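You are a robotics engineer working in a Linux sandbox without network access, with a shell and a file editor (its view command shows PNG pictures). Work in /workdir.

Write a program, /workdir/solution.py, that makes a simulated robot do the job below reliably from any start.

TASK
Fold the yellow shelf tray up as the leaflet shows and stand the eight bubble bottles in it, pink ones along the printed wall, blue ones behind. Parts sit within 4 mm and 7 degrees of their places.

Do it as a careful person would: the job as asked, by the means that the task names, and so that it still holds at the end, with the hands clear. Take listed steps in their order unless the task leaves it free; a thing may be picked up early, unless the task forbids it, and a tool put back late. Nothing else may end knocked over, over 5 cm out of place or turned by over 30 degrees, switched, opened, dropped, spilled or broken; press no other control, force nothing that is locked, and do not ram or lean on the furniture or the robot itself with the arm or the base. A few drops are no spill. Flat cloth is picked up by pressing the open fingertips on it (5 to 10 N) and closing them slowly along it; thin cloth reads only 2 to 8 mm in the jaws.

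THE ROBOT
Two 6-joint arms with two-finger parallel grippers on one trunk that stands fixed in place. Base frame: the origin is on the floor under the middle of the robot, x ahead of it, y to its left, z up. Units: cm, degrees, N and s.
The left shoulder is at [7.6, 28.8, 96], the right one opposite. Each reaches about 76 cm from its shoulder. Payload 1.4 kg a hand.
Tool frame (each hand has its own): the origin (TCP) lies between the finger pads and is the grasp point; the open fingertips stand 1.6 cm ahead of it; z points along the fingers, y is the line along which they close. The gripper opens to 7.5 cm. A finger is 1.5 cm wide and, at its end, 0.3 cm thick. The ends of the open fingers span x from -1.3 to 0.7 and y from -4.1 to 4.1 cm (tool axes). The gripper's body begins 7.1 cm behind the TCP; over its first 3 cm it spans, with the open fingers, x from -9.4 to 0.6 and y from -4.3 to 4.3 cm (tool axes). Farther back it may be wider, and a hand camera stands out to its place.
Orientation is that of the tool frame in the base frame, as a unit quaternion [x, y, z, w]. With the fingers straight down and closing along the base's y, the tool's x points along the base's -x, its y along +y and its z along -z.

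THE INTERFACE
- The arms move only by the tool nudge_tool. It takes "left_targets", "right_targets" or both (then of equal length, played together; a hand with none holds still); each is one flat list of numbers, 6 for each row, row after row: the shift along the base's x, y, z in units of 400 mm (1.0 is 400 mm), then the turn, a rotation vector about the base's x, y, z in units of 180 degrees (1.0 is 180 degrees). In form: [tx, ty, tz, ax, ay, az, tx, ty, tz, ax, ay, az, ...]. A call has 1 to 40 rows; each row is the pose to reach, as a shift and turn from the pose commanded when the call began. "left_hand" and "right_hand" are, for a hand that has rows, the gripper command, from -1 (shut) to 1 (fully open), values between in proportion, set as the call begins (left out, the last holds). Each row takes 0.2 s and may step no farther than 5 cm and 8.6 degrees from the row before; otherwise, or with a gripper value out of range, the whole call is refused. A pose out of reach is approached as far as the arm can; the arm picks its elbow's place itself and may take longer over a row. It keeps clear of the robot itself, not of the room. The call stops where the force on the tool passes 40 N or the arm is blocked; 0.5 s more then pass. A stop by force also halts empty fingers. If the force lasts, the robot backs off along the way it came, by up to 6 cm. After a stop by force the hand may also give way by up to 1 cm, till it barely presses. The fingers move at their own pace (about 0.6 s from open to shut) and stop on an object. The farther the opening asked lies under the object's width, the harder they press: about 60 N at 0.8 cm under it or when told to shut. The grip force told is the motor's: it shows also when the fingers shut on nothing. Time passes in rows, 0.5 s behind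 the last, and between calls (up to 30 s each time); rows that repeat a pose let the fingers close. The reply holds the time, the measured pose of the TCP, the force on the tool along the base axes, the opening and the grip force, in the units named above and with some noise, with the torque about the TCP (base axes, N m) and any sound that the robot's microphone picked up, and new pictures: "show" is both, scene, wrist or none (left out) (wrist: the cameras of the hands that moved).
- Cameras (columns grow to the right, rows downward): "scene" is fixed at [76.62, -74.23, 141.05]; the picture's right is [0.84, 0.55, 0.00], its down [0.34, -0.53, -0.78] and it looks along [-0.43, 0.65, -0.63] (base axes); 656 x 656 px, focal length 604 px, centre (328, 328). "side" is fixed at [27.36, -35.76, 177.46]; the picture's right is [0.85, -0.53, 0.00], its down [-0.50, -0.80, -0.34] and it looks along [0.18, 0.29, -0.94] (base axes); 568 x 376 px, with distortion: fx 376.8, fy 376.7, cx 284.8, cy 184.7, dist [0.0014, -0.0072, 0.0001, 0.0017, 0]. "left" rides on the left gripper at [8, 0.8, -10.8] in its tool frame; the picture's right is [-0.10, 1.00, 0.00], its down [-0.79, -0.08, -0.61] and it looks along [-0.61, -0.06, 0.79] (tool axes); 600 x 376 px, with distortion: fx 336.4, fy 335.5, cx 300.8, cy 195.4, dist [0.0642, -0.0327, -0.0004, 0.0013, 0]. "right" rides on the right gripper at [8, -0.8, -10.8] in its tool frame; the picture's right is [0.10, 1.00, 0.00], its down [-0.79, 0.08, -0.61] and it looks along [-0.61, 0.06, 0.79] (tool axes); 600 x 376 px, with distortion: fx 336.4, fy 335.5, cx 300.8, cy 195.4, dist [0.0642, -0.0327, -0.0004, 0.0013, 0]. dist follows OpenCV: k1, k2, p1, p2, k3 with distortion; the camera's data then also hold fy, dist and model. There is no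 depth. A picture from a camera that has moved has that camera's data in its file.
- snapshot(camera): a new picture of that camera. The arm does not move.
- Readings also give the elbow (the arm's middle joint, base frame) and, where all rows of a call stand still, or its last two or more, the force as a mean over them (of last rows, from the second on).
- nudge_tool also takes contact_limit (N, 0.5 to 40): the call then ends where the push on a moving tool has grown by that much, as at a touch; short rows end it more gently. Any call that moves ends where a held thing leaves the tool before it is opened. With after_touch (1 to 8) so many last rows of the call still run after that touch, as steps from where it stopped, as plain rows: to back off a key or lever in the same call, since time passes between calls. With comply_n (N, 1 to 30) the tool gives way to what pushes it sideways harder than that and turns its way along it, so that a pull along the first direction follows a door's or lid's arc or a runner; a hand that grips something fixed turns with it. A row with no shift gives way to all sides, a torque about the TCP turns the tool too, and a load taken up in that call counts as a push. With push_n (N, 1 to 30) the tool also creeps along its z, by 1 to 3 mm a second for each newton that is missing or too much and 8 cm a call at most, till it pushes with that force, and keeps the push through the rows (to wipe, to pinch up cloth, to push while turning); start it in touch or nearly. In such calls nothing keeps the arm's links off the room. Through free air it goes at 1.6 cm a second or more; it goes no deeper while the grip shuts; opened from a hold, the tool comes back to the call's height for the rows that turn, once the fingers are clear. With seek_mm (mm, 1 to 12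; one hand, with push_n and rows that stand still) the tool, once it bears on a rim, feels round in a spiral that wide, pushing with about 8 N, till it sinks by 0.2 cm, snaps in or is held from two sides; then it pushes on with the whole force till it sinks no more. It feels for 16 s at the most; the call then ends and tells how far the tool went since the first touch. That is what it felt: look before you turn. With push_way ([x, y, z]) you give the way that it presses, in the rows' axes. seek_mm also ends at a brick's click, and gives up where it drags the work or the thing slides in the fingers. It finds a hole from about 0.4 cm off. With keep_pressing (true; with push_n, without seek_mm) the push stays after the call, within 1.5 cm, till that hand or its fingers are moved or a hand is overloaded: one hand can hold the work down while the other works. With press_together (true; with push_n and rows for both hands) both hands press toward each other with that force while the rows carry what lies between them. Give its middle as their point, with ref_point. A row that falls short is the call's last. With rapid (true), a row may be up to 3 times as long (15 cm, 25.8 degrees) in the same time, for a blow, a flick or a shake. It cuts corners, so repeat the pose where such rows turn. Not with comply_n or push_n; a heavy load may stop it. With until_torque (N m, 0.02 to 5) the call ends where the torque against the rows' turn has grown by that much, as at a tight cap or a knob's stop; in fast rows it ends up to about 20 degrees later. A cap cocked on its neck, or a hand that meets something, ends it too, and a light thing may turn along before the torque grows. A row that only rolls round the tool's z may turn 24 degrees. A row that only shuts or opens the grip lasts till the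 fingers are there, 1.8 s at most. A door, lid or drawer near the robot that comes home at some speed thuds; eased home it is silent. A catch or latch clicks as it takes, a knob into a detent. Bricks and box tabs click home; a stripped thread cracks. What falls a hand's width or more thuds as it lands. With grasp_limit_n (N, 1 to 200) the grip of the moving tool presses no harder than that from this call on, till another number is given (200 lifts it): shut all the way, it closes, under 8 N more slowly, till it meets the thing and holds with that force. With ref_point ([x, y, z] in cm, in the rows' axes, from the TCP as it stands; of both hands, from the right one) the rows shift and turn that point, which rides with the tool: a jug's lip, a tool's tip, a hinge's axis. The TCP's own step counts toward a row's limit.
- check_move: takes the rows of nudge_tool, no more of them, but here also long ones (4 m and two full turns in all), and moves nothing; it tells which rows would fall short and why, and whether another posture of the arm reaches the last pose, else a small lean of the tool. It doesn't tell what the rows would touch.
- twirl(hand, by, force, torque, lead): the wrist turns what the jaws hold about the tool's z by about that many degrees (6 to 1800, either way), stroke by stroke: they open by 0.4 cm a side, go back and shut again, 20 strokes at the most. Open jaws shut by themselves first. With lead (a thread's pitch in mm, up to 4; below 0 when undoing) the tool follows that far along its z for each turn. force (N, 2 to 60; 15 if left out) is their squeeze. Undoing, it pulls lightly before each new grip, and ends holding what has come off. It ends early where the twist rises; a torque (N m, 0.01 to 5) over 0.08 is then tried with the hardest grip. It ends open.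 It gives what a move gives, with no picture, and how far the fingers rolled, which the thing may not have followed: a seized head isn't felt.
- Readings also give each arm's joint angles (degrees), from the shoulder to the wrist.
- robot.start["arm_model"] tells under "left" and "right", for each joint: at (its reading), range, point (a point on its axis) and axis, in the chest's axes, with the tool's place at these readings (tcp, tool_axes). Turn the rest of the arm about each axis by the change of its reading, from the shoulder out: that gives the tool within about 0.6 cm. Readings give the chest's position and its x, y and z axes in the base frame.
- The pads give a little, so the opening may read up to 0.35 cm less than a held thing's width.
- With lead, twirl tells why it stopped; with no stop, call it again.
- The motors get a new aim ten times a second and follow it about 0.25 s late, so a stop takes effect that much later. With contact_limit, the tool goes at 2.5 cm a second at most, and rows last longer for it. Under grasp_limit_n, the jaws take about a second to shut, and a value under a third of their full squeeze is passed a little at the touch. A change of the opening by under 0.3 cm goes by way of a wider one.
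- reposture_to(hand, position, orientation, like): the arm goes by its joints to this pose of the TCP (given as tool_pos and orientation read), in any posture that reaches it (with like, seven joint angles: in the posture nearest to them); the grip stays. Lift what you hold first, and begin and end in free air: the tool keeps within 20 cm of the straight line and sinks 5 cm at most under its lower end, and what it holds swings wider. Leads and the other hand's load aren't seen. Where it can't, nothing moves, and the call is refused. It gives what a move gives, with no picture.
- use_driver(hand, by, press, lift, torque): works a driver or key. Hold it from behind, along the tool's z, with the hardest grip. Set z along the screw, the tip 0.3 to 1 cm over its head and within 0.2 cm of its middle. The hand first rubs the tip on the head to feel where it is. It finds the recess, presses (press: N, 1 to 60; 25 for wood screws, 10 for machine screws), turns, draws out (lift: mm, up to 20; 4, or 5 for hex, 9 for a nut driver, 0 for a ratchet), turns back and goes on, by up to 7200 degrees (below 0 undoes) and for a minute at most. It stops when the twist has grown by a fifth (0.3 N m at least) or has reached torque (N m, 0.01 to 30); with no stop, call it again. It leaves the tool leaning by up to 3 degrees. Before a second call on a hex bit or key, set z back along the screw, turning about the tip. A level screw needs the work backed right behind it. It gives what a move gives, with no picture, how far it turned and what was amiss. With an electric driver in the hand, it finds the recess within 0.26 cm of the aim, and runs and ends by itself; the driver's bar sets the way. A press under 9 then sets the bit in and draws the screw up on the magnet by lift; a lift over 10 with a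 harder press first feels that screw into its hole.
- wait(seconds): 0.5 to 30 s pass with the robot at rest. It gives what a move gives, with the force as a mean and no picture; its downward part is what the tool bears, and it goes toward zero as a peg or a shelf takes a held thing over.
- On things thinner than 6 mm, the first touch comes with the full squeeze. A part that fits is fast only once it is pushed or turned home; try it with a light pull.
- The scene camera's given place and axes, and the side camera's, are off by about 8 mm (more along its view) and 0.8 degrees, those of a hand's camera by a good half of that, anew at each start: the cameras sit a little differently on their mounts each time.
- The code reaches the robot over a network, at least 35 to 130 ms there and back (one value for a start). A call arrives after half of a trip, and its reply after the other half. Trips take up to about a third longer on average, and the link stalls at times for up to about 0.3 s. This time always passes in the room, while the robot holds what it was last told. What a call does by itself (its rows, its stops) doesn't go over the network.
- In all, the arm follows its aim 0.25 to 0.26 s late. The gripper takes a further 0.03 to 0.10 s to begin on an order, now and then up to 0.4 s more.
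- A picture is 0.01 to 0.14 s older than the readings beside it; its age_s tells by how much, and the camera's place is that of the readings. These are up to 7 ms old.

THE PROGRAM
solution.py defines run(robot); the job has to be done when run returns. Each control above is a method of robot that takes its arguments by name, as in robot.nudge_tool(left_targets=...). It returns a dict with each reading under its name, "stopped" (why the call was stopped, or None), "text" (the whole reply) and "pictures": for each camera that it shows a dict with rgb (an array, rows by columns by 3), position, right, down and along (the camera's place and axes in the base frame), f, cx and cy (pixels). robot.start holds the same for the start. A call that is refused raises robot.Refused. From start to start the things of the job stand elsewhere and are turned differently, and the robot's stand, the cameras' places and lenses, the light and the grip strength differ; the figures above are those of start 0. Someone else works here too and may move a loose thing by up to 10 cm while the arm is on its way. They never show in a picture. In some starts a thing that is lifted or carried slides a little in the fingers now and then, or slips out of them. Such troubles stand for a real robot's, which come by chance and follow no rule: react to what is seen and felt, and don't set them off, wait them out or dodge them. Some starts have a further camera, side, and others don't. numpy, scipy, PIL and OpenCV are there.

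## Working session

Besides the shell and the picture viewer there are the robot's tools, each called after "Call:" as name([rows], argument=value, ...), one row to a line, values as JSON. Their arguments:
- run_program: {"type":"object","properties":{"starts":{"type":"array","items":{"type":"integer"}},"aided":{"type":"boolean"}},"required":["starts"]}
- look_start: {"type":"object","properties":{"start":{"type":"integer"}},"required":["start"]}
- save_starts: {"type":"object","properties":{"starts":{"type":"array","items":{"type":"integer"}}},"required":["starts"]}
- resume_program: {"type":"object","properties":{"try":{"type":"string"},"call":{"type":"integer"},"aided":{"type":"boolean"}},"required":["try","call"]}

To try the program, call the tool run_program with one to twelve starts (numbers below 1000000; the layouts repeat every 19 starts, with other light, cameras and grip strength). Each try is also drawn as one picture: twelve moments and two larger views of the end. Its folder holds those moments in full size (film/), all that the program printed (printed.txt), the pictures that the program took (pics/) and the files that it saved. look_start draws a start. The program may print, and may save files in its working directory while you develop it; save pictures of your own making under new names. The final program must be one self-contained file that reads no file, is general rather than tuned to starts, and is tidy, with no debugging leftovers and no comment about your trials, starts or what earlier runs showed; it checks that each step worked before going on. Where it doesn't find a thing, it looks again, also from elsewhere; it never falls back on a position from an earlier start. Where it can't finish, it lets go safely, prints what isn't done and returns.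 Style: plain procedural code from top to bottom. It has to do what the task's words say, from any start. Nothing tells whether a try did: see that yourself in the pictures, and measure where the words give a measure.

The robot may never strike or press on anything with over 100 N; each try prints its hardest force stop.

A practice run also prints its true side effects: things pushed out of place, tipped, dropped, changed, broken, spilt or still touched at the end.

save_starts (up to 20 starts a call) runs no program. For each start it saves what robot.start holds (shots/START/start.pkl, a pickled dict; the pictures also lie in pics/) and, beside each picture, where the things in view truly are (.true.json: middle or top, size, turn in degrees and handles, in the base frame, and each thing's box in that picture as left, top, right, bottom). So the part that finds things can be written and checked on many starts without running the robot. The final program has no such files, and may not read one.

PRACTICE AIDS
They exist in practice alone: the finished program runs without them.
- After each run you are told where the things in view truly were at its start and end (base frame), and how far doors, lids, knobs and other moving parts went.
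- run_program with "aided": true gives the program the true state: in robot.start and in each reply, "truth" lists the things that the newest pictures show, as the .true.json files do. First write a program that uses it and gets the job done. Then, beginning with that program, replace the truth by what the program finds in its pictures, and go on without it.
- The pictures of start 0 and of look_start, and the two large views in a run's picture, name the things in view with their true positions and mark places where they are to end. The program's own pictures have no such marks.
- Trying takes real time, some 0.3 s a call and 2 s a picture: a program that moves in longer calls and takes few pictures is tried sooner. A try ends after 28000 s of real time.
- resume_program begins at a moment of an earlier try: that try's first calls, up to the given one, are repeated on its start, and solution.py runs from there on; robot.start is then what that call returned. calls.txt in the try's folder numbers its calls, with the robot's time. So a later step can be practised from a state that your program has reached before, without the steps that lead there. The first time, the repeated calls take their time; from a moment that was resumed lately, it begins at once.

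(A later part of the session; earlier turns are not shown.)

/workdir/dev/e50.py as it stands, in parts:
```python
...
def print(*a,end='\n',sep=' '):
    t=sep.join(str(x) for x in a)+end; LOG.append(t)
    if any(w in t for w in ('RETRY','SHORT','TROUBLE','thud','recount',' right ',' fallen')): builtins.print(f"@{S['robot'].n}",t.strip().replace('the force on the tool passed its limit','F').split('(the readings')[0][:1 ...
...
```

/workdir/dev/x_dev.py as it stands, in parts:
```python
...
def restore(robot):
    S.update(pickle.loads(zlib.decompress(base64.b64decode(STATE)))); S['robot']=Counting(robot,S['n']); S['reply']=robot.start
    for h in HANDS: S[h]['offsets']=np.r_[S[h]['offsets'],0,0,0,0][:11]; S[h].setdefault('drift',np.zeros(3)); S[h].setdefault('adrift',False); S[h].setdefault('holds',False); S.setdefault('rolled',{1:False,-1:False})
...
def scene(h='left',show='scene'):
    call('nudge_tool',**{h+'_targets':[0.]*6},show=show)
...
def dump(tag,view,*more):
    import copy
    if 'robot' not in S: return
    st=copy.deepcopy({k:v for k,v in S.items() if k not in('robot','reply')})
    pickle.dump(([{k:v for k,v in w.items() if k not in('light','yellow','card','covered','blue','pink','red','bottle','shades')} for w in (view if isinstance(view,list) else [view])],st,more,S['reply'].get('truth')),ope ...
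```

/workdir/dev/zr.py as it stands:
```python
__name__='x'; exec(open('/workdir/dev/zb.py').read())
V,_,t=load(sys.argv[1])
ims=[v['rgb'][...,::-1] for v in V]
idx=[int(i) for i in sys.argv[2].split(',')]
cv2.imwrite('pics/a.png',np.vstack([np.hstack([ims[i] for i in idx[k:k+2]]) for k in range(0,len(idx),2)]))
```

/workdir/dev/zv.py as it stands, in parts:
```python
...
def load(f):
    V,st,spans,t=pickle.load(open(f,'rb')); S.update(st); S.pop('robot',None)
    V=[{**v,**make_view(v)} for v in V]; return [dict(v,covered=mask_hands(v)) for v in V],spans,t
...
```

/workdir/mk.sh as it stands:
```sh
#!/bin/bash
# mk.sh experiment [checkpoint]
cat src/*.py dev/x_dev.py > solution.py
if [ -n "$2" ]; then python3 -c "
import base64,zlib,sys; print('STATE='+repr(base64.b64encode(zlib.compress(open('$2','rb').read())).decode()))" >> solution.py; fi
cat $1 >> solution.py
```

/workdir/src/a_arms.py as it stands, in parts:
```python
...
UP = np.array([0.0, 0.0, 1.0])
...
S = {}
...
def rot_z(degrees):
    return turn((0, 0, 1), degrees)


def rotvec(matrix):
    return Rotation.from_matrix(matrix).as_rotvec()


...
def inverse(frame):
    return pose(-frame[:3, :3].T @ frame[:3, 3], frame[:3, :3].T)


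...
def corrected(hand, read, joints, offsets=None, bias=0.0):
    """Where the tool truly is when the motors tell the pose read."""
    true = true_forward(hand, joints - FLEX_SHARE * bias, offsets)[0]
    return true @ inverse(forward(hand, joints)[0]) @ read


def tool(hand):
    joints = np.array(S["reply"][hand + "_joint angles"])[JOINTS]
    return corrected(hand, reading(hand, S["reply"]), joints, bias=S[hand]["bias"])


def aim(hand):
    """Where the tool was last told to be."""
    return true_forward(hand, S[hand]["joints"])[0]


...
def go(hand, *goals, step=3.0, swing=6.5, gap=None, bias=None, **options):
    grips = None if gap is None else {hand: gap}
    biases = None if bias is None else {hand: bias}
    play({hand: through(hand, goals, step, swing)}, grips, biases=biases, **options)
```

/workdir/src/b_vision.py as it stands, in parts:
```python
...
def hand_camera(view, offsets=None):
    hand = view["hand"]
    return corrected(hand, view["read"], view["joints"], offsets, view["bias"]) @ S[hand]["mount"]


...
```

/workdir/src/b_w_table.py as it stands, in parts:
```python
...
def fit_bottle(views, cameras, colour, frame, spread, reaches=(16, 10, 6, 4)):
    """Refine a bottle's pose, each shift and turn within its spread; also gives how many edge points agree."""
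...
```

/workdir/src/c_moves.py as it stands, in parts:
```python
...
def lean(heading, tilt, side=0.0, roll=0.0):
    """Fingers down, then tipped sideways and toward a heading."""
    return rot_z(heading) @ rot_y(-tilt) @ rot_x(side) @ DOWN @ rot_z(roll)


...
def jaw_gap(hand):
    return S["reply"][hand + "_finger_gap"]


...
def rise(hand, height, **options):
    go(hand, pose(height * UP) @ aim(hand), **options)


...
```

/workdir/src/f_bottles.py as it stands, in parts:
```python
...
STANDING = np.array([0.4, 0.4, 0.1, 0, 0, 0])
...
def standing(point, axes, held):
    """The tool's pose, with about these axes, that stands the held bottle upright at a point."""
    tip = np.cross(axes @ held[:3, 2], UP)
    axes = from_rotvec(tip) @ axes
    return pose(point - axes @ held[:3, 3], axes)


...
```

```bash
cd /workdir; grep -n -A12 "SHORT call 718" runs/130_start211/log.txt | cut -c1-330; grep -B3 "SHORT call 718" runs/130_start211/log.txt | cut -c1-200; grep -B1 -A1 "SHORT" runs/130_start200/log.txt | cut -c1-300; ls runs/130_start211/recount*; python3 dev/zr.py $(ls runs/130_start211/recount* | head -1) 2,3,6,7
```

```text
123:  SHORT call 718 ["right hand out of reach, approached as far as the arm can: row 1 (row 1: the arm would meet the robot's body; short by 0.5 cm and 0.0 degrees)"]
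124-gap 2.89 26 [-0.07 -0.08  0.52] in jaws 32 32 [-0.06  0.02  0.1 ] [0.02 0.26] down [-0.04  0.06  0.13]
125- slots 0.68 [40.98  2.16  0.45] 70 [ 0.12 -0.06] [ 0.15 -0.1 ]; 
126-bring blue [ 27.5 -41. ] [ 38. -40.] [ 43.18 -12.28] 1.2 15 gap 2.86 30 [ 0.01 -0.04  0.47]
127-  left-tool call 752 stopped in row 23 (right hand): the held thing left the tool [1.6, -1.3, -0.4] [-0.4, -0.5, 0.1]
128-
129-RETRY fill_next () stopped in row 23 (right hand): the held thing left the tool; the commanded pose is now the measured one
130-
131-recount {'blue': 1, 'pink': 0}
132-
133-RETRY fill_next () a blue bottle is missing
134-
135-recount {'blue': 1, 'pink': 0}
bring blue [25.6  47.64] [28. 44.] [43.25 16.6 ] 1.2 15 gap 2.89 28 [-0.05  0.16  0.56] in jaws 29 28 [-0.03 -0.04  0.05] [0.1  0.34] down [-0.03  0.01 -0.05]
 slots 0.64 [41.13  1.96  0.01] 60 [-0.04  0.04] [0.05 0.1 ]; 71 [0.08 0.02] [0.15 0.1 ]; 
bring blue [ 25.16 -34.03] [ 26. -36.] [ 27.5 -41. ] 1.2 15 
  SHORT call 718 ["right hand out of reach, approached as far as the arm can: row 1 (row 1: the arm would meet the robot's body; short by 0.5 cm and 0.0 degrees)"]
 [touch  g7.23/1 F-2,0,2 H2,-0,17 [-10.17   5.95   0.27]] [25 T=([49.3, 4.1, 74.1], -86.0, 0) fw=29.9 g7.28/4 F-10,4,1 H2,-0,17] [30 T=([49.3, 4.1, 74.1], -87.0, 0) fw=32.7 g7.28/4 F-11,3,-1 H3,-0,17] [34 fw=35.3 g7.28/5 F-11,3,-0 H2,-1,17] [41 T=([49.4, 4.1, 74.1], -87.0, 0) fw=41.2 g7.28/4 F-11,3,
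  SHORT call 175 ['right hand out of reach, approached as far as the arm can: row 5 (row 5: joint 3, 4 at its end (1 is at the shoulder); short by 2.9 cm and 1.0 degrees)']

runs/130_start211/recount_780.pkl
runs/130_start211/recount_802.pkl
runs/130_start211/recount_824.pkl
runs/130_start211/recount_846.pkl
runs/130_start211/recount_868.pkl
```

View /workdir/runs/130_start211/film.png

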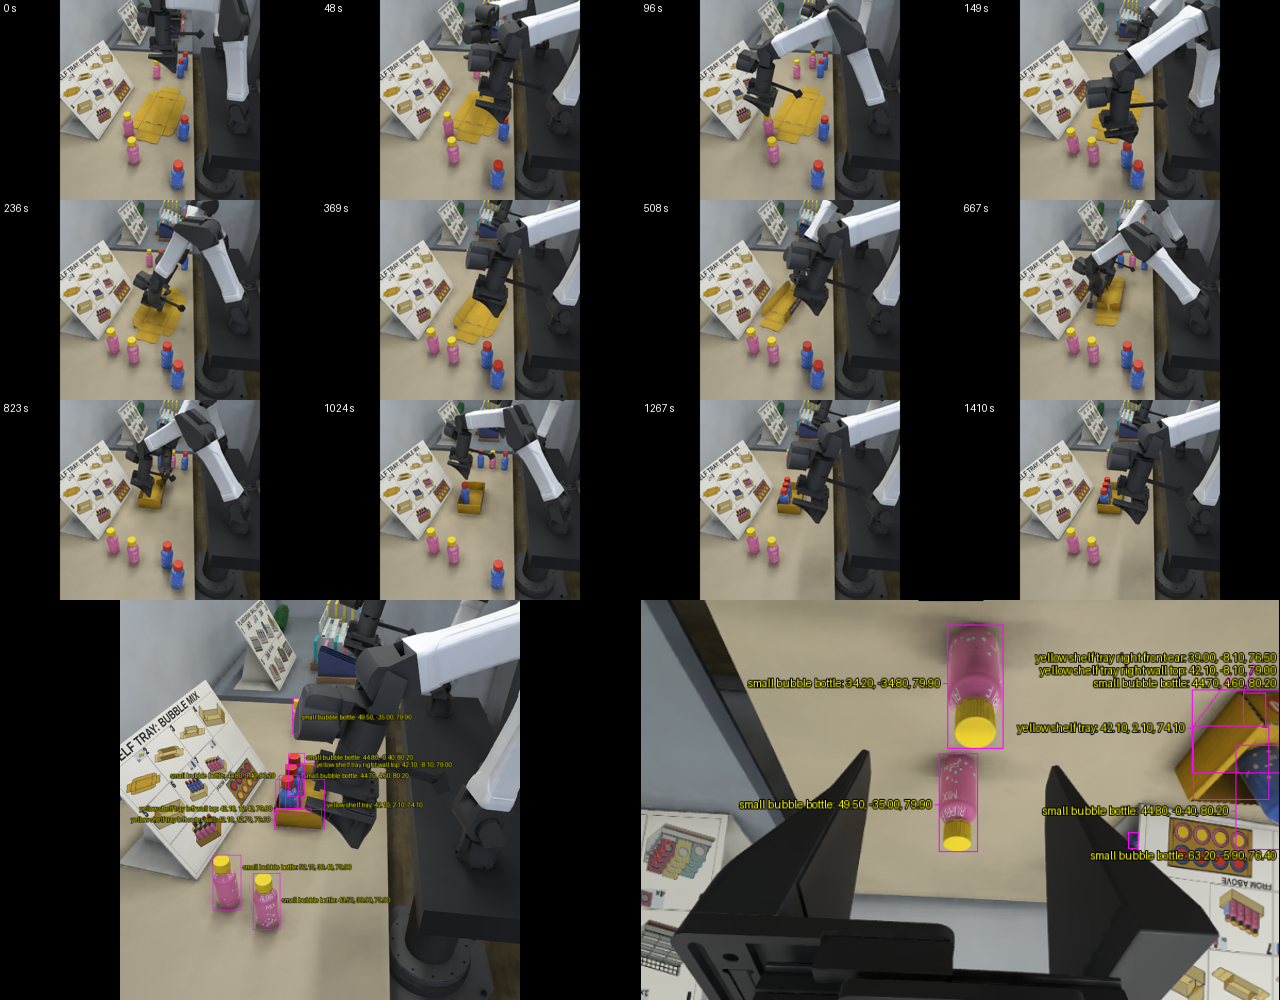

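View /workdir/pics/a.png

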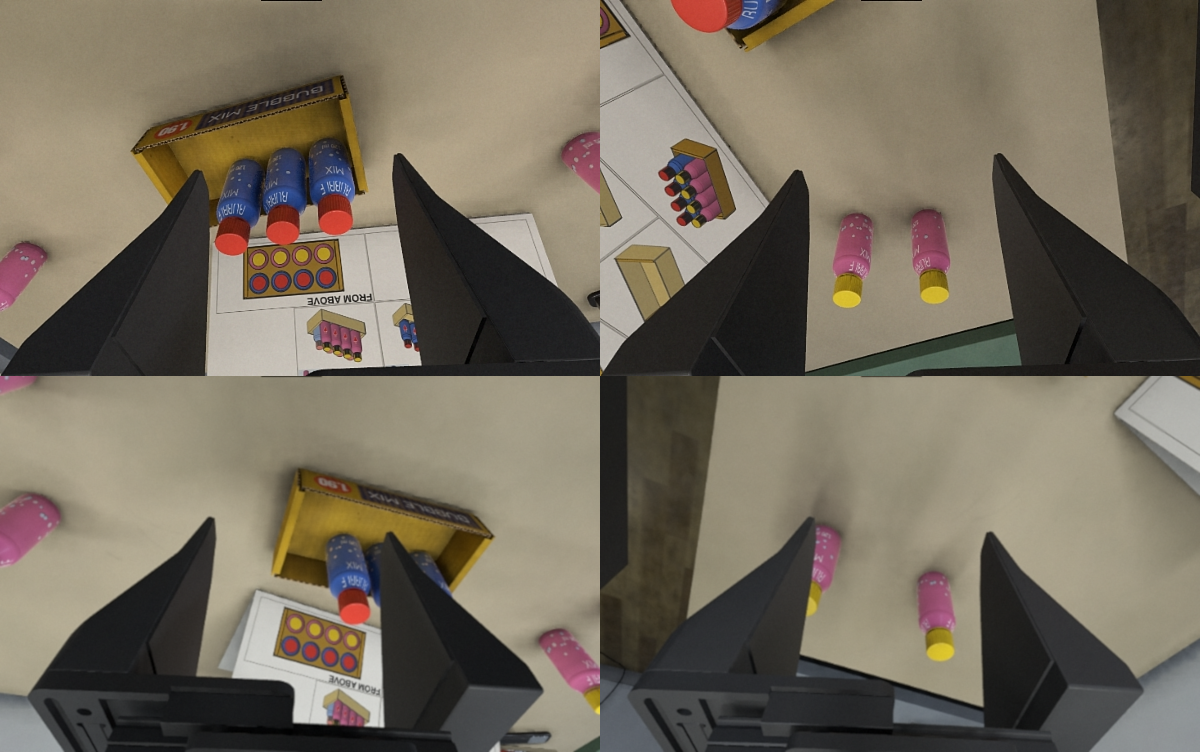

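```bash
cd /workdir && ls runs/130_start211/grip_7*; sed -n 748,756p runs/130_start211/calls.txt; cat > dev/e58.py <<'E'
def tb(): return [(t['centre'],t['tilt']) for t in S['reply'].get('truth',[]) if 'bottle' in t['name'] and t['centre'][1]<-4 and t['centre'][0]<70]
def run(robot):
    restore(robot); hand='right'; held=S['held']; start=np.array([27.5,-41,74]); corner=np.array([38,-40,74.]); goal=np.array([43.18,-12.28,74])
    near=aim(hand)[:3,:3]; far=lean(S['place'][2],15); lift=1.2
    share = np.linalg.norm(corner - start) / (np.linalg.norm(corner - start) + np.linalg.norm(corner - goal))
    swing = rot_z(share * np.degrees(rotvec(far @ near.T)[2]))
    rise(hand, lift, step=1.5)
    try: go(hand, standing(corner + lift * UP, swing @ near, held), standing(goal + lift * UP, far, held), step=STEP, swing=2.5*STEP, hold=1, show='wrist')
    except Trouble as e: print(e)
    print(S['reply']['clock'],tool(hand)[:3,3],jaw_gap(hand),tb())
    for i in range(3): scene(hand,'wrist'); print(S['reply']['clock'],tb())
STEP=2.0
E
python3 - <<'E'
import pickle,glob
__name__='x'; exec(open('/workdir/dev/zb.py').read())
f=sorted(glob.glob('runs/130_start211/grip_7*'))[-1]
V,(colour,prior),t=load(f); v=V[0]
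frame,n=fit_bottle(V,[hand_camera(v)],colour,prior,STANDING)
st=pickle.load(open(f,'rb'))[1]; st['n']=int(f.split('_')[-1][:-4]); st['held']=inverse(corrected('right',v['read'],v['joints']))@frame
pickle.dump(st,open('ck_211.pkl','wb')); print(st['n'])
E
./mk.sh dev/e58.py ck_211.pkl
```

```text
runs/130_start211/grip_70.pkl
runs/130_start211/grip_722.pkl
runs/130_start211/grip_750.pkl
748 1214.2 s nudge_tool
749 1216.0 s nudge_tool
750 1216.8 s nudge_tool
751 1217.6 s nudge_tool
752 1223.0 s nudge_tool
753 1224.4 s nudge_tool
754 1226.0 s nudge_tool
755 1226.8 s nudge_tool
756 1227.6 s reposture_to
750
```

Call:
resume_program(try="130_start211", call=750, aided=true)

```text
start 211: the program ran to its end; ended at 1225 s after 5 calls; force stops 2, the hardest at 40 N; side effects: tray bottle blue is still touched; picture: runs/131_start211/film.png
truly, at the start (base frame, cm): yellow shelf tray middle [36.9, 9.8, 74.1], turned -101.0 degrees; small bubble bottle middle [25.3, 26.2, 79.9], turned 12.0 degrees; small bubble bottle middle [28.5, -23.7, 79.9], turned 19.0 degrees; small bubble bottle middle [26.9, 47.7, 79.9], turned 22.0 degrees; small bubble bottle middle [26.2, -33.7, 79.9], turned 56.0 degrees; small bubble bottle middle [42.7, -20.7, 79.9], turned -128.0 degrees; small bubble bottle middle [48.4, 27.0, 79.9], turned -2.0 degrees; small bubble bottle middle [33.6, -32.7, 79.9], turned -72.0 degrees; small bubble bottle middle [43.5, 39.9, 79.9], turned 129.0 degrees; yellow shelf tray front wall middle [29.1, 11.3, 74.1], turned to -0.0 degrees (shut 90.0, open 0.0); yellow shelf tray left front ear middle [31.7, 23.6, 74.1], turned to -0.0 degrees (shut 90.0, open 0.0); yellow shelf tray left outer wall middle [39.4, 22.5, 74.1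], turned to 0.0 degrees (shut 90.0, open 0.0); yellow shelf tray left wall top middle [39.9, 25.3, 74.1], turned to -0.0 degrees (shut 90.0, open 0.0); yellow shelf tray back wall middle [44.7, 8.3, 74.1], turned to -0.0 degrees (shut 90.0, open 0.0); yellow shelf tray right front ear middle [26.9, -1.1, 74.1], turned to 0.0 degrees (shut 90.0, open 0.0); yellow shelf tray left inner wall middle [40.4, 28.0, 74.1], turned to -0.0 degrees (shut 90.0, open 0.0)
truly, at the end (base frame, cm): yellow shelf tray middle [42.1, 2.1, 74.1], turned -90.0 degrees; small bubble bottle middle [44.7, 4.6, 80.2], turned 25.0 degrees; small bubble bottle middle [44.8, -0.4, 80.2], turned 4.0 degrees; small bubble bottle middle [44.8, 9.4, 80.2], turned -20.0 degrees; small bubble bottle middle [44.2, -12.3, 79.9], turned 64.0 degrees; small bubble bottle middle [49.5, -35.0, 79.9], turned -149.0 degrees; small bubble bottle middle [52.1, 36.4, 79.9], turned 10.0 degrees; small bubble bottle middle [34.2, -34.8, 79.9], turned -77.0 degrees; small bubble bottle middle [43.5, 39.9, 79.9], turned 129.0 degrees; yellow shelf tray right wall top middle [42.1, -8.1, 79.0], turned to 92.5 degrees (shut 90.0, open 0.0); yellow shelf tray right outer wall middle [42.1, -8.4, 76.6], turned to 89.4 degrees (shut 90.0, open 0.0); yellow shelf tray right back ear middle [45.4, -8.1, 76.6], turned to 89.4 degrees (shut 90.0, open 0.0); yellow shelf tray right inner wall middle [42.1, -7.7, 76.6], turned to 86.7 degrees (shut 90.0, open 0.0); yellow shelf tray right front ear middle [39.0, -8.1, 76.5], turned to 89.4 degrees (shut 90.0, open 0.0); yellow shelf tray back wall middle [47.8, 2.1, 76.6], turned to 86.2 degrees (shut 90.0, open 0.0); yellow shelf tray front wall middle [36.6, 2.1, 76.6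], turned to 88.5 degrees (shut 90.0, open 0.0)
truly, parts that move: yellow shelf tray front wall turns from 90 (shut) to 0 (open) degrees: -0 at the start, -0 to 143.3 on the way, 88.5 at the end; yellow shelf tray left front ear turns from 90 (shut) to 0 (open) degrees: -0 at the start, -1.3 to 155.1 on the way, 89.4 at the end; yellow shelf tray left outer wall turns from 90 (shut) to 0 (open) degrees: 0 at the start, 0 to 90.6 on the way, 89.4 at the end; yellow shelf tray left wall top turns from 90 (shut) to 0 (open) degrees: -0 at the start, -0.1 to 98.3 on the way, 92.3 at the end; yellow shelf tray back wall turns from 90 (shut) to 0 (open) degrees: -0 at the start, -0 to 146.6 on the way, 86.2 at the end; yellow shelf tray right front ear turns from 90 (shut) to 0 (open) degrees: 0 at the start, -14.3 to 146 on the way, 89.4 at the end; yellow shelf tray left inner wall turns from 90 (shut) to 0 (open) degrees: -0 at the start, -0.1 to 110.9 on the way, 86.9 at the end; yellow shelf tray left back ear turns from 90 (shut) to 0 (open) degrees: 0 at the start, -10.3 to 144.7 on the way, 89.4 at the end
1223.2 [ 43.15 -12.29  86.34] 2.86 [([44.2, -12.3, 79.9], 0), ([49.5, -35.0, 79.9], 0), ([34.2, -34.8, 79.9], 0)]
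1223.9 [([44.2, -12.3, 79.9], 0), ([49.5, -35.0, 79.9], 0), ([34.2, -34.8, 79.9], 0)]
1224.7 [([44.2, -12.3, 79.9], 0), ([49.5, -35.0, 79.9], 0), ([34.2, -34.8, 79.9], 0)]
1225.5 [([44.2, -12.3, 79.9], 0), ([49.5, -35.0, 79.9], 0), ([34.2, -34.8, 79.9], 0)]
```

```bash
cd /workdir && for s in 203 204 205 206 209 210; do echo == $s; grep -h " |roll\| | roll" -A4 runs/130_start$s/log.txt | tr '\n' ' ' | sed 's/\[None, None, None\]//g; s/SOUND call [0-9]*//g; s/heard: //g' | sed 's/| roll/\n&/g' | tail -1 | cut -c1-520; echo; done
```

```text
== 203
| roll  3.24 1 [-1.  2.  2.] [-9.52  3.14]   left-tool call 508 stopped in row 4 (right hand): the held thing left the tool; [-1.5, 0.6, 6.0] [-1.7, -1.7, 0.4]  | pinch  0.84 53 [3. 2. 3.] [-10.14   1.57]    ['click, click']  | 15  0.93 15 [-0.  1. 22.] [-9.99  1.44] | 22  0.0 39 [-0. -0. 22.] [-9.91  5.28] 

== 204
| roll  3.28 1 [-1.  2.  3.] [-9.31  3.11]   left-tool call 489 stopped in row 4 (right hand): the held thing left the tool; [-1.0, 1.0, 4.9] [-1.2, -0.7, 0.0]  | pinch  0.84 58 [2. 1. 2.] [-10.19   1.54]    ['click, click']  | 15  0.92 16 [-1.  1. 16.] [-10.08   1.29] | 22  0.0 43 [-2. -0. 19.] [-10.18   5.23] 

== 205
| roll  3.24 1 [-1.  1.  3.] [-9.63  3.01]   left-tool call 519 stopped in row 5 (right hand): the held thing left the tool; [-1.4, 1.2, 5.9] [-0.1, 0.0, 1.3]  | pinch  0.86 57 [2. 1. 3.] [-10.34   1.48]    ['click, click']  | 15  0.9 16 [ 1. -0. 21.] [-10.24   1.4 ] | 22  0.0 43 [-1.  0. 24.] [-10.16   5.45] 

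== 206
| roll  3.23 2 [-2.  2.  2.] [-9.41  3.05]   left-tool call 544 stopped in row 5 (right hand): the held thing left the tool; [-0.8, 2.4, 5.1] [0.4, -0.3, 0.1]  | pinch  0.85 36 [2. 1. 5.] [-10.28   1.52] | 15  0.85 37 [-1. -1. 28.] [-10.32   1.59] | pinch  0.84 58 [ 2.  1. -0.] [-10.28   1.37] | 22  0.9 26 [-0.  1. 23.] [-10.34   1.39]    ['click, click']  | pinch  0.85 59 [-1.  0.  1.] [-10.33   1.39] | 10  0.92 11 [-0. -0. 12.] [-10.24   0.91] | 22  0.0 43 [ 1.  1. 23.] [-10.25   5.43] 

== 209
| roll  3.21 1 [-2.  1.  3.] [-9.63  2.96] | pinch  0.86 32 [ 1. -0.  4.] [-10.28   1.58] | 15  0.86 32 [ 0. -1. 26.] [-10.32   1.64] | pinch  0.84 60 [2. 1. 0.] [-10.24   1.34]    ['click, click']  | 22  0.89 27 [-1.  0. 25.] [-10.28   1.31] | 22  0.0 46 [ 0.  0. 20.] [-10.04   5.32]  look545 0.62 [42.21  1.88  0.43] [-0.59  0.08  0.43] lbe=83/89.4  

== 210
| roll  3.27 1 [-2.  1.  3.] [-9.48  3.1 ] | pinch  0.84 53 [-2. -2.  1.] [-10.22   1.56]    ['click, click']  | 15  0.92 16 [-0. -1. 20.] [-10.1    1.53] | 22  0.0 40 [ 1.  1. 22.] [-10.04   5.36]  look495 0.70 [43.01  1.96  0.54] [0.01 0.26 0.54] lbe=80/89.4  
```

```bash
cd /workdir && cp good_v1.py solution.py && wc -l solution.py src/*.py && python3 mkfinal.py /tmp/chk.py && diff /tmp/chk.py good_v1.py && echo same
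```

```text
  1992 solution.py
   307 src/a_arms.py
   414 src/b_vision.py
   164 src/b_w_table.py
   120 src/c_moves.py
    85 src/d0_survey.py
   297 src/d_fold.py
   140 src/e_ends.py
   329 src/f_bottles.py
   105 src/f_fallen.py
    64 src/g_run.py
  4017 total
unused globals ['run']
long lines [] 1993
same
```

```bash
cd /workdir && cat src/f_bottles.py
```

```text
# ---------------------------------------------------------------- bottles

CAP_HEIGHT, CAP_POINT = 10.7, np.array([-0.15, 0, 0.7])
STANDING = np.array([0.4, 0.4, 0.1, 0, 0, 0])
DANGLING = np.array([0.1, 0.1, 0.1, 0.012, 0.012, 0])
OUTLINE_BIAS = np.array([0.04, 0.16, 0])
OVER_TABLE, OVER_WALLS, OVER_BOTTLES = 1.2, 6.3, 13.3
SLOTS = [(colour, np.array([x, y, CARD])) for colour, x in (("blue", 2.55), ("pink", -2.55)) for y in (2.4, -2.4, 7.2, -7.2)]


def hand_for(point):
    return "left" if point[1] > 0 else "right"


def on_cap(point, axes, lift=0.0):
    """The tool's pose with its jaws round the cap of a bottle that stands at a point."""
    return pose(point + (CAP_HEIGHT + lift) * UP - axes @ CAP_POINT, axes)


def over_cap(point, axes):
    return on_cap(point, axes) @ pose(-5.5 * UP)


def grip_plan(hand, source, stops, heading, lift):
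    """The tool's axes for taking a bottle and for setting it down that leave the joints the most room."""
    def poses(point, axes):
        return [over_cap(point, axes), on_cap(point, axes), on_cap(point, axes, lift)]

    plans = []
    for tilt in (15, 10, 20, 5, 25, 0, 30, -5, 35, -10):
        far = lean(heading, tilt)
        for share in (1, 0.5, 0):
            near = lean(share * azimuth(hand, source), tilt)
            goals = poses(source, near) + [goal for stop in stops for goal in poses(stop, far)]
            spare = min(room(hand, goal) for goal in goals)
            if spare > 0 and allowed(hand, *goals):
                if spare > 8:
                    return near, far
                plans.append((spare, near, far))
    if not plans:
        raise Trouble("a bottle is out of reach")
    return max(plans, key=lambda plan: plan[0])[1:]


def others(bottle):
    return [other for other in S["bottles"] if other is not bottle]


def forget(bottle):
    """Strike a bottle off the list for as long as its place is not sure."""
    S["bottles"] = others(bottle)


def grip_cap(hand, goal, gap):
    """Come along the fingers to a pose round a bottle's cap, and grip it."""
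    go(hand, goal @ pose(-3 * UP), step=1.2, gap=gap, hold=1)
    settle(hand, goal @ pose(-3 * UP), 0.2)
    go(hand, aim(hand) @ pose(3 * UP), step=1.0, hold=1)
    settle(hand, goal, 0.12)
    go(hand, aim(hand), gap=0, hold=4)
    if not 2.2 < jaw_gap(hand) < 3.4:
        raise Trouble("a cap is not in the jaws")
    S[hand]["holds"] = True


def top_shows(view, bottle):
    """Whether the cap and the shoulder show where a bottle is thought to stand, for when its foot is hidden."""
    cap = seen_at(view, view[CAP_COLOUR[bottle["colour"]]], bottle["at"][None] + CAP_HEIGHT * UP)
    shoulder = seen_at(view, view[bottle["colour"]], bottle["at"] + [rot_z(angle) @ (1.8, 0, 6.5) for angle in range(0, 360, 20)])
    return cap[0] > VIVID and (shoulder > VIVID).sum() > 2


def take_bottle(hand, bottle, axes):
    """Look at a bottle from close by and grip it; gives its pose in the tool's frame."""
    travel(hand, over_cap(bottle["at"], axes), level=16, gap=7.5, hold=1, grasp_limit_n=200)
    view = snap(hand)
    seen = find_bottles([view], bottle["colour"], 1, np.linalg.norm(GRID - bottle["at"], axis=-1) < 3.5)
    forget(bottle)
    if seen:
        bottle["at"] = seen[0]["at"]
    elif top_shows(view, bottle):
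        bottle["at"] = fit_bottle([view], [hand_camera(view)], bottle["colour"], pose(bottle["at"]), STANDING)[0][:3, 3]
    else:
        raise Trouble("a bottle was not where it had been seen")
    grip_cap(hand, on_cap(bottle["at"], axes), 5.5)
    view = snap(hand)
    dump('grip', view, bottle["colour"], pose(bottle["at"]))
    frame, _ = fit_bottle([view], [hand_camera(view)], bottle["colour"], pose(bottle["at"]), STANDING)
    print('gap', jaw_gap(hand), _, apply(inverse(tool(hand)) @ frame, CAP_HEIGHT * UP), end='')
    return inverse(tool(hand)) @ frame


def in_jaws(hand, colour, held):
    """Where the carried bottle sits in the tool's frame now, in case it has slid."""
    view = snap(hand)
    dump('jaws', view, colour, tool(hand) @ held)
    frame, agreeing = fit_bottle([view], [hand_camera(view)], colour, tool(hand) @ held, DANGLING, (8, 6, 4))
    slid, count = fit_bottle([view], [hand_camera(view)], colour, tool(hand) @ held, 6 * DANGLING, (35, 25, 16, 10, 6, 4))
    frame = slid if count > agreeing + 7 else frame
    print(' in jaws', agreeing, count, (change := inverse(tool(hand) @ held) @ frame)[:3, 3], np.degrees(rotvec(change[:3, :3]))[:2], end='')
    return inverse(tool(hand)) @ frame


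def standing(point, axes, held):
    """The tool's pose, with about these axes, that stands the held bottle upright at a point."""
    tip = np.cross(axes @ held[:3, 2], UP)
    axes = from_rotvec(tip) @ axes
    return pose(point - axes @ held[:3, 3], axes)


def lower(hand, point, axes, held, heights):
    """Let a bottle down in steps, making up at each for what the soft arm missed; false if it meets something."""
    offset = np.zeros(3)
    for height in heights:
        goal = standing(point + height * UP, axes, held)
        go(hand, pose(offset) @ goal, step=1.0, hold=1)
        miss = point + height * UP - apply(tool(hand), held[:3, 3])
        offset = offset + np.clip(miss, -0.4, 0.4) * [0.8, 0.8, 0.5]
        if miss[2] < -0.6:
            return False
    return True


def release(hand):
    S[hand]["holds"] = False
    go(hand, aim(hand), gap=4.2, hold=3)
    go(hand, reachable(hand, aim(hand) @ pose(-5.5 * UP)), step=1.5)


def set_down(hand, point, axes, held):
    lower(hand, point, axes, held, (1.1, 0.9, 0.7, 0.5, 0.3, 0.15, 0.0))
    print(' down', apply(tool(hand), held[:3, 3]) - point, end='')
    release(hand)


def spacing(points, bottles):
    """The distance from points to the nearest of some bottles."""
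    places = [bottle["at"][:2] for bottle in bottles] + [(0, 0)]
    return np.linalg.norm(points[..., None, :2] - places, axis=-1).min(-1)


def reach(hand, points):
    return np.linalg.norm(points[..., :2] - S[hand]["points"][0, :2], axis=-1)


def route(hand, bottle, goal):
    """A corner and a height for carrying a bottle: just over the table, wherever there is a free way."""
    def margins(points):
        walls = outside_box(points, S["place"], 5.8, 10.7) - 3 if S["angles"]["wall", 1] > 45 else 1 + 0 * points[..., 0]
        return np.array([spacing(points, others(bottle)) - 5.5, walls, clearance(points) - 0.8, 54 - reach(hand, points),
                         reach(hand, points) - 26])

    start, corners = bottle["at"], GRID[::4, ::4].reshape(-1, 3)
    ways = np.concatenate([np.linspace(end + 0 * corners, corners, 30) for end in (start, goal)])
    needed = np.minimum(margins(np.array([start, goal])).min(1), 0) - 0.1
    free = (margins(ways).min(1) > needed[:, None]).all(0)
    costs = sum(np.linalg.norm(corners - end, axis=1) for end in (start, goal)) - 8 * np.minimum(clearance(ways).min(0), 4)
    if not free.any():
        return (start + goal) / 2, OVER_BOTTLES
    return corners[free][costs[free].argmin()], OVER_TABLE


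def bring(hand, bottle, heading, goal, *later):
    """Take a bottle and carry it to just over a point; gives the tool's axes there and the bottle's pose in the tool."""
    corner, lift = route(hand, bottle, goal)
    near, far = grip_plan(hand, bottle["at"], (goal, *later), heading, max(lift, OVER_WALLS))
    print('\nbring', bottle['colour'], bottle["at"][:2], corner[:2], goal[:2], lift, round(np.degrees(np.arccos(-near[2, 2]))), end=' ')
    held = take_bottle(hand, bottle, near)
    share = np.linalg.norm(corner - bottle["at"]) / (np.linalg.norm(corner - bottle["at"]) + np.linalg.norm(corner - goal))
    swing = rot_z(share * np.degrees(rotvec(far @ near.T)[2]))
    rise(hand, lift, step=1.5)
    go(hand, standing(corner + lift * UP, swing @ near, held), standing(goal + lift * UP, far, held),
       standing(goal + OVER_TABLE * UP, far, held), step=2.0, swing=5, hold=1)
    return far, in_jaws(hand, bottle["colour"], held)


def crowding(points):
    """How far points lie inside the room that the folding needs."""
    way = [outside_box(points, place, 16, 27) for place in np.linspace(S["place"], S["bending place"], 4)]
    return -np.min([*way, outside_box(points, S["work"], 17, 33)], 0)


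def best_spot(margins, near):
    """Of the grid points that keep all margins, or break them least, the nearest to a point."""
    return GRID.reshape(-1, 3)[(np.minimum(np.min(margins, 0), 0) - 0.01 * np.linalg.norm(GRID - near, axis=-1)).argmax()]


def move_bottle(bottle, *margins):
    """Stand a bottle on the nearest free spot that keeps some margins; gives it as it stands then."""
    hand = hand_for(bottle["at"])
    margins += (spacing(GRID, others(bottle)) - 7.5, reach(hand, GRID) - 24, 53 - reach(hand, GRID))
    spot = best_spot(margins, bottle["at"])
    set_down(hand, spot, *bring(hand, bottle, azimuth(hand, spot), spot))
    S["bottles"].append(dict(bottle, at=spot))
    return S["bottles"][-1]


def clear_room():
    """Move the bottles that stand where the hands will work, the outer ones first."""
    if len(S["bottles"]) < len(SLOTS):
        recount_bottles()
    for bottle in sorted(S["bottles"], key=lambda bottle: -abs(bottle["at"][1])):
        if crowding(bottle["at"]) > 0:
            move_bottle(bottle, S["clearance"] - 6, -crowding(GRID) - 2, GRID[..., 1] * np.sign(bottle["at"][1]))
    for hand in HANDS:
        travel(hand, rest_pose(hand))


def placed_bottles(sy=0):
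    """The bottles in the tray, or in the half of it at the end sy."""
    return [bottle for bottle in S["bottles"] if "slot" in bottle and bottle["slot"][1] * sy >= 0]


def mask_caps(view, camera):
    """Mark the caps of the bottles in the tray, so that yellow ones are not taken for card."""
    for bottle in placed_bottles():
        frame = inverse(camera) @ tray() @ pose(bottle["slot"] + bottle["error"])
        mask_cylinder(view["bottle"], view, frame, CAP_RADIUS + 0.5, (9.2, 12.1))


def view_slots(hand):
    """Look into the tray from its end and its front, and find the tray and the bottles in the hand's half anew."""
    sy, views = SIDE[hand], []
    if apart(aim(OTHER[hand]), rest_pose(OTHER[hand]))[0] > 1:
        travel(OTHER[hand], rest_pose(OTHER[hand]))
    for goal in at((0, 11.5 * sy, 17.5), lean(-90 * sy, 0)), at((-5.5, 6 * sy, 20), lean(0, 3, -5 * sy)):
        travel(hand, goal, level=16, gap=7.5, hold=1)
        views.append(snap(hand))
    dump('slots', views)
    for reaches in (24, 14, 8), (14, 8, 4, 3):
        S["angles"] = {name: 87.7 if name[0] in ("wall", "top") else 89.7 for name in FOLDS}
        cameras, share = fit_tray(views, [hand_camera(view) for view in views], reaches)
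        for view, camera in zip(views, cameras):
            mask_caps(view, camera)
    print('\n slots', round(share, 2), S["place"], end=' ')
    if share < 0.3:
        find_tray()
        raise Trouble("the tray has moved")
    S["place"] = S["place"] + rot_z(S["place"][2]) @ (OUTLINE_BIAS * [1, sy, 0])
    for bottle in placed_bottles():
        bottle["at"] = apply(tray(), bottle["slot"] + bottle["error"])
    for bottle in placed_bottles(sy):
        frame, agreeing = fit_bottle(views, cameras, bottle["colour"], pose(bottle["at"]), STANDING)
        bottle["at"] = frame[:3, 3]
        bottle["error"] = (apply(inverse(tray()), bottle["at"]) - bottle["slot"]) * [1, 1, 0]
        print(agreeing, bottle["error"][:2], terror(bottle["slot"]), end='; ')
        if agreeing < 22:
            forget(bottle)
    return views[1], cameras[1]


def plan_slots():
    """The bottles' places: the pink row lies along the front wall unless that shows plain card outside."""
    view, camera = view_slots("left")
    face = [(-WALL_HINGE - 0.2, y, z) for y in range(-9, 10) for z in (1.2, 2.0, 2.8, 3.6)]
    plain = sample(view["card"] * 1.0, project(view, apply(inverse(camera) @ tray(), face)), 0).mean() > 0.65
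    S["slots"] = [(colour, slot * [-1 if plain else 1, 1, 1]) for colour, slot in SLOTS]


def insert_bottle(bottle, slot):
    """Carry a bottle to the tray's end, or to its side if others stand in the way, and over the wall to its place."""
    hand, sy = hand_for(slot), np.sign(slot[1])
    target = apply(tray(), slot - S[hand]["drift"])
    gate = apply(tray(), (slot[0] - 0.5, 14.3 * sy, 0))
    inside = target + tray()[:3, 1] * sy * (0.5 if abs(slot[1]) < 5 else -0.1)
    if spacing(np.linspace(gate, inside, 12), placed_bottles()).min() < 4.3:
        gate, inside = apply(tray(), (9.3 * np.sign(slot[0]), slot[1], 0)), target
    axes, held = bring(hand, bottle, S["place"][2], gate, target)
    go(hand, *[standing(point + OVER_WALLS * UP, axes, held) for point in (gate, inside - 0.3 * tray()[:3, 0])], step=2.0)
    if not lower(hand, inside, axes, held, (OVER_WALLS - 0.4, 5.6, 3.5, 1.5)):
        go(hand, *[standing(point + OVER_WALLS * UP, axes, held) for point in (inside, gate)], step=1.5)
        set_down(hand, gate, axes, held)
        raise Trouble("a bottle did not go into the tray")
    set_down(hand, target, axes, held)
    bottle.update(slot=slot, error=np.zeros(3), at=target)
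    S["bottles"].append(bottle)
    view_slots(hand)
    S[hand]["drift"] = np.clip(S[hand]["drift"] + 0.6 * bottle["error"], -0.4, 0.4)


def fill_slot(colour, slot):
    """Bring the nearest bottle of a colour to a place in the tray, by way of the other hand if need be."""
    hand, target = hand_for(slot), apply(tray(), slot)
    loose = [bottle for bottle in S["bottles"] if bottle["colour"] == colour and "slot" not in bottle]
    if not loose:
        raise Trouble(f"a {colour} bottle is missing")
    bottle = min(loose, key=lambda bottle: np.linalg.norm(bottle["at"] - target) + 99 * (hand_for(bottle["at"]) != hand))
    if outside_box(bottle["at"], S["place"], WALL_HINGE, END_HINGE) < 0:
        bottle.update(slot=slot, error=(apply(inverse(tray()), bottle["at"]) - slot) * [1, 1, 0])
        view_slots(hand)
        return
    if hand_for(bottle["at"]) != hand or reach(hand, bottle["at"]) < 20:
        bottle = move_bottle(bottle, S["clearance"] - 3, outside_box(GRID, S["place"], 10, 16), GRID[..., 1] * SIDE[hand] - 1)
    tidy_half(hand, 0.35)
    insert_bottle(bottle, slot)


def nudge_bottle(hand, bottle):
    """Grip a bottle that stands beside its place in the tray, and set it down again."""
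    axes = lean(S["place"][2], 12)
    travel(hand, over_cap(bottle["at"], axes), level=15, gap=4.5, hold=1)
    grip_cap(hand, on_cap(bottle["at"], axes), 4.5)
    held = inverse(tool(hand)) @ pose(bottle["at"])
    held[1, 3] -= apply(held, CAP_HEIGHT * UP)[1]
    print('\n nudge', bottle['slot'][:2], end='')
    rise(hand, 1.0)
    set_down(hand, apply(tray(), bottle["slot"]), axes, held)
    bottle["error"] = np.zeros(3)


def empty_slots():
    return [(colour, slot) for colour, slot in S["slots"] if all((bottle["slot"] != slot).any() for bottle in placed_bottles())]


def align_bottles(hand, within):
    """Put right the bottles in the hand's half of the tray that stand farthest off their places."""
    for _ in range(4):
        worst = max(placed_bottles(SIDE[hand]), key=lambda bottle: np.linalg.norm(bottle["error"]), default=None)
        if worst is None or np.linalg.norm(worst["error"]) < within:
            return
        nudge_bottle(hand, worst)
        view_slots(hand)


def tidy_half(hand, within):
    view_slots(hand)
    align_bottles(hand, within)
```

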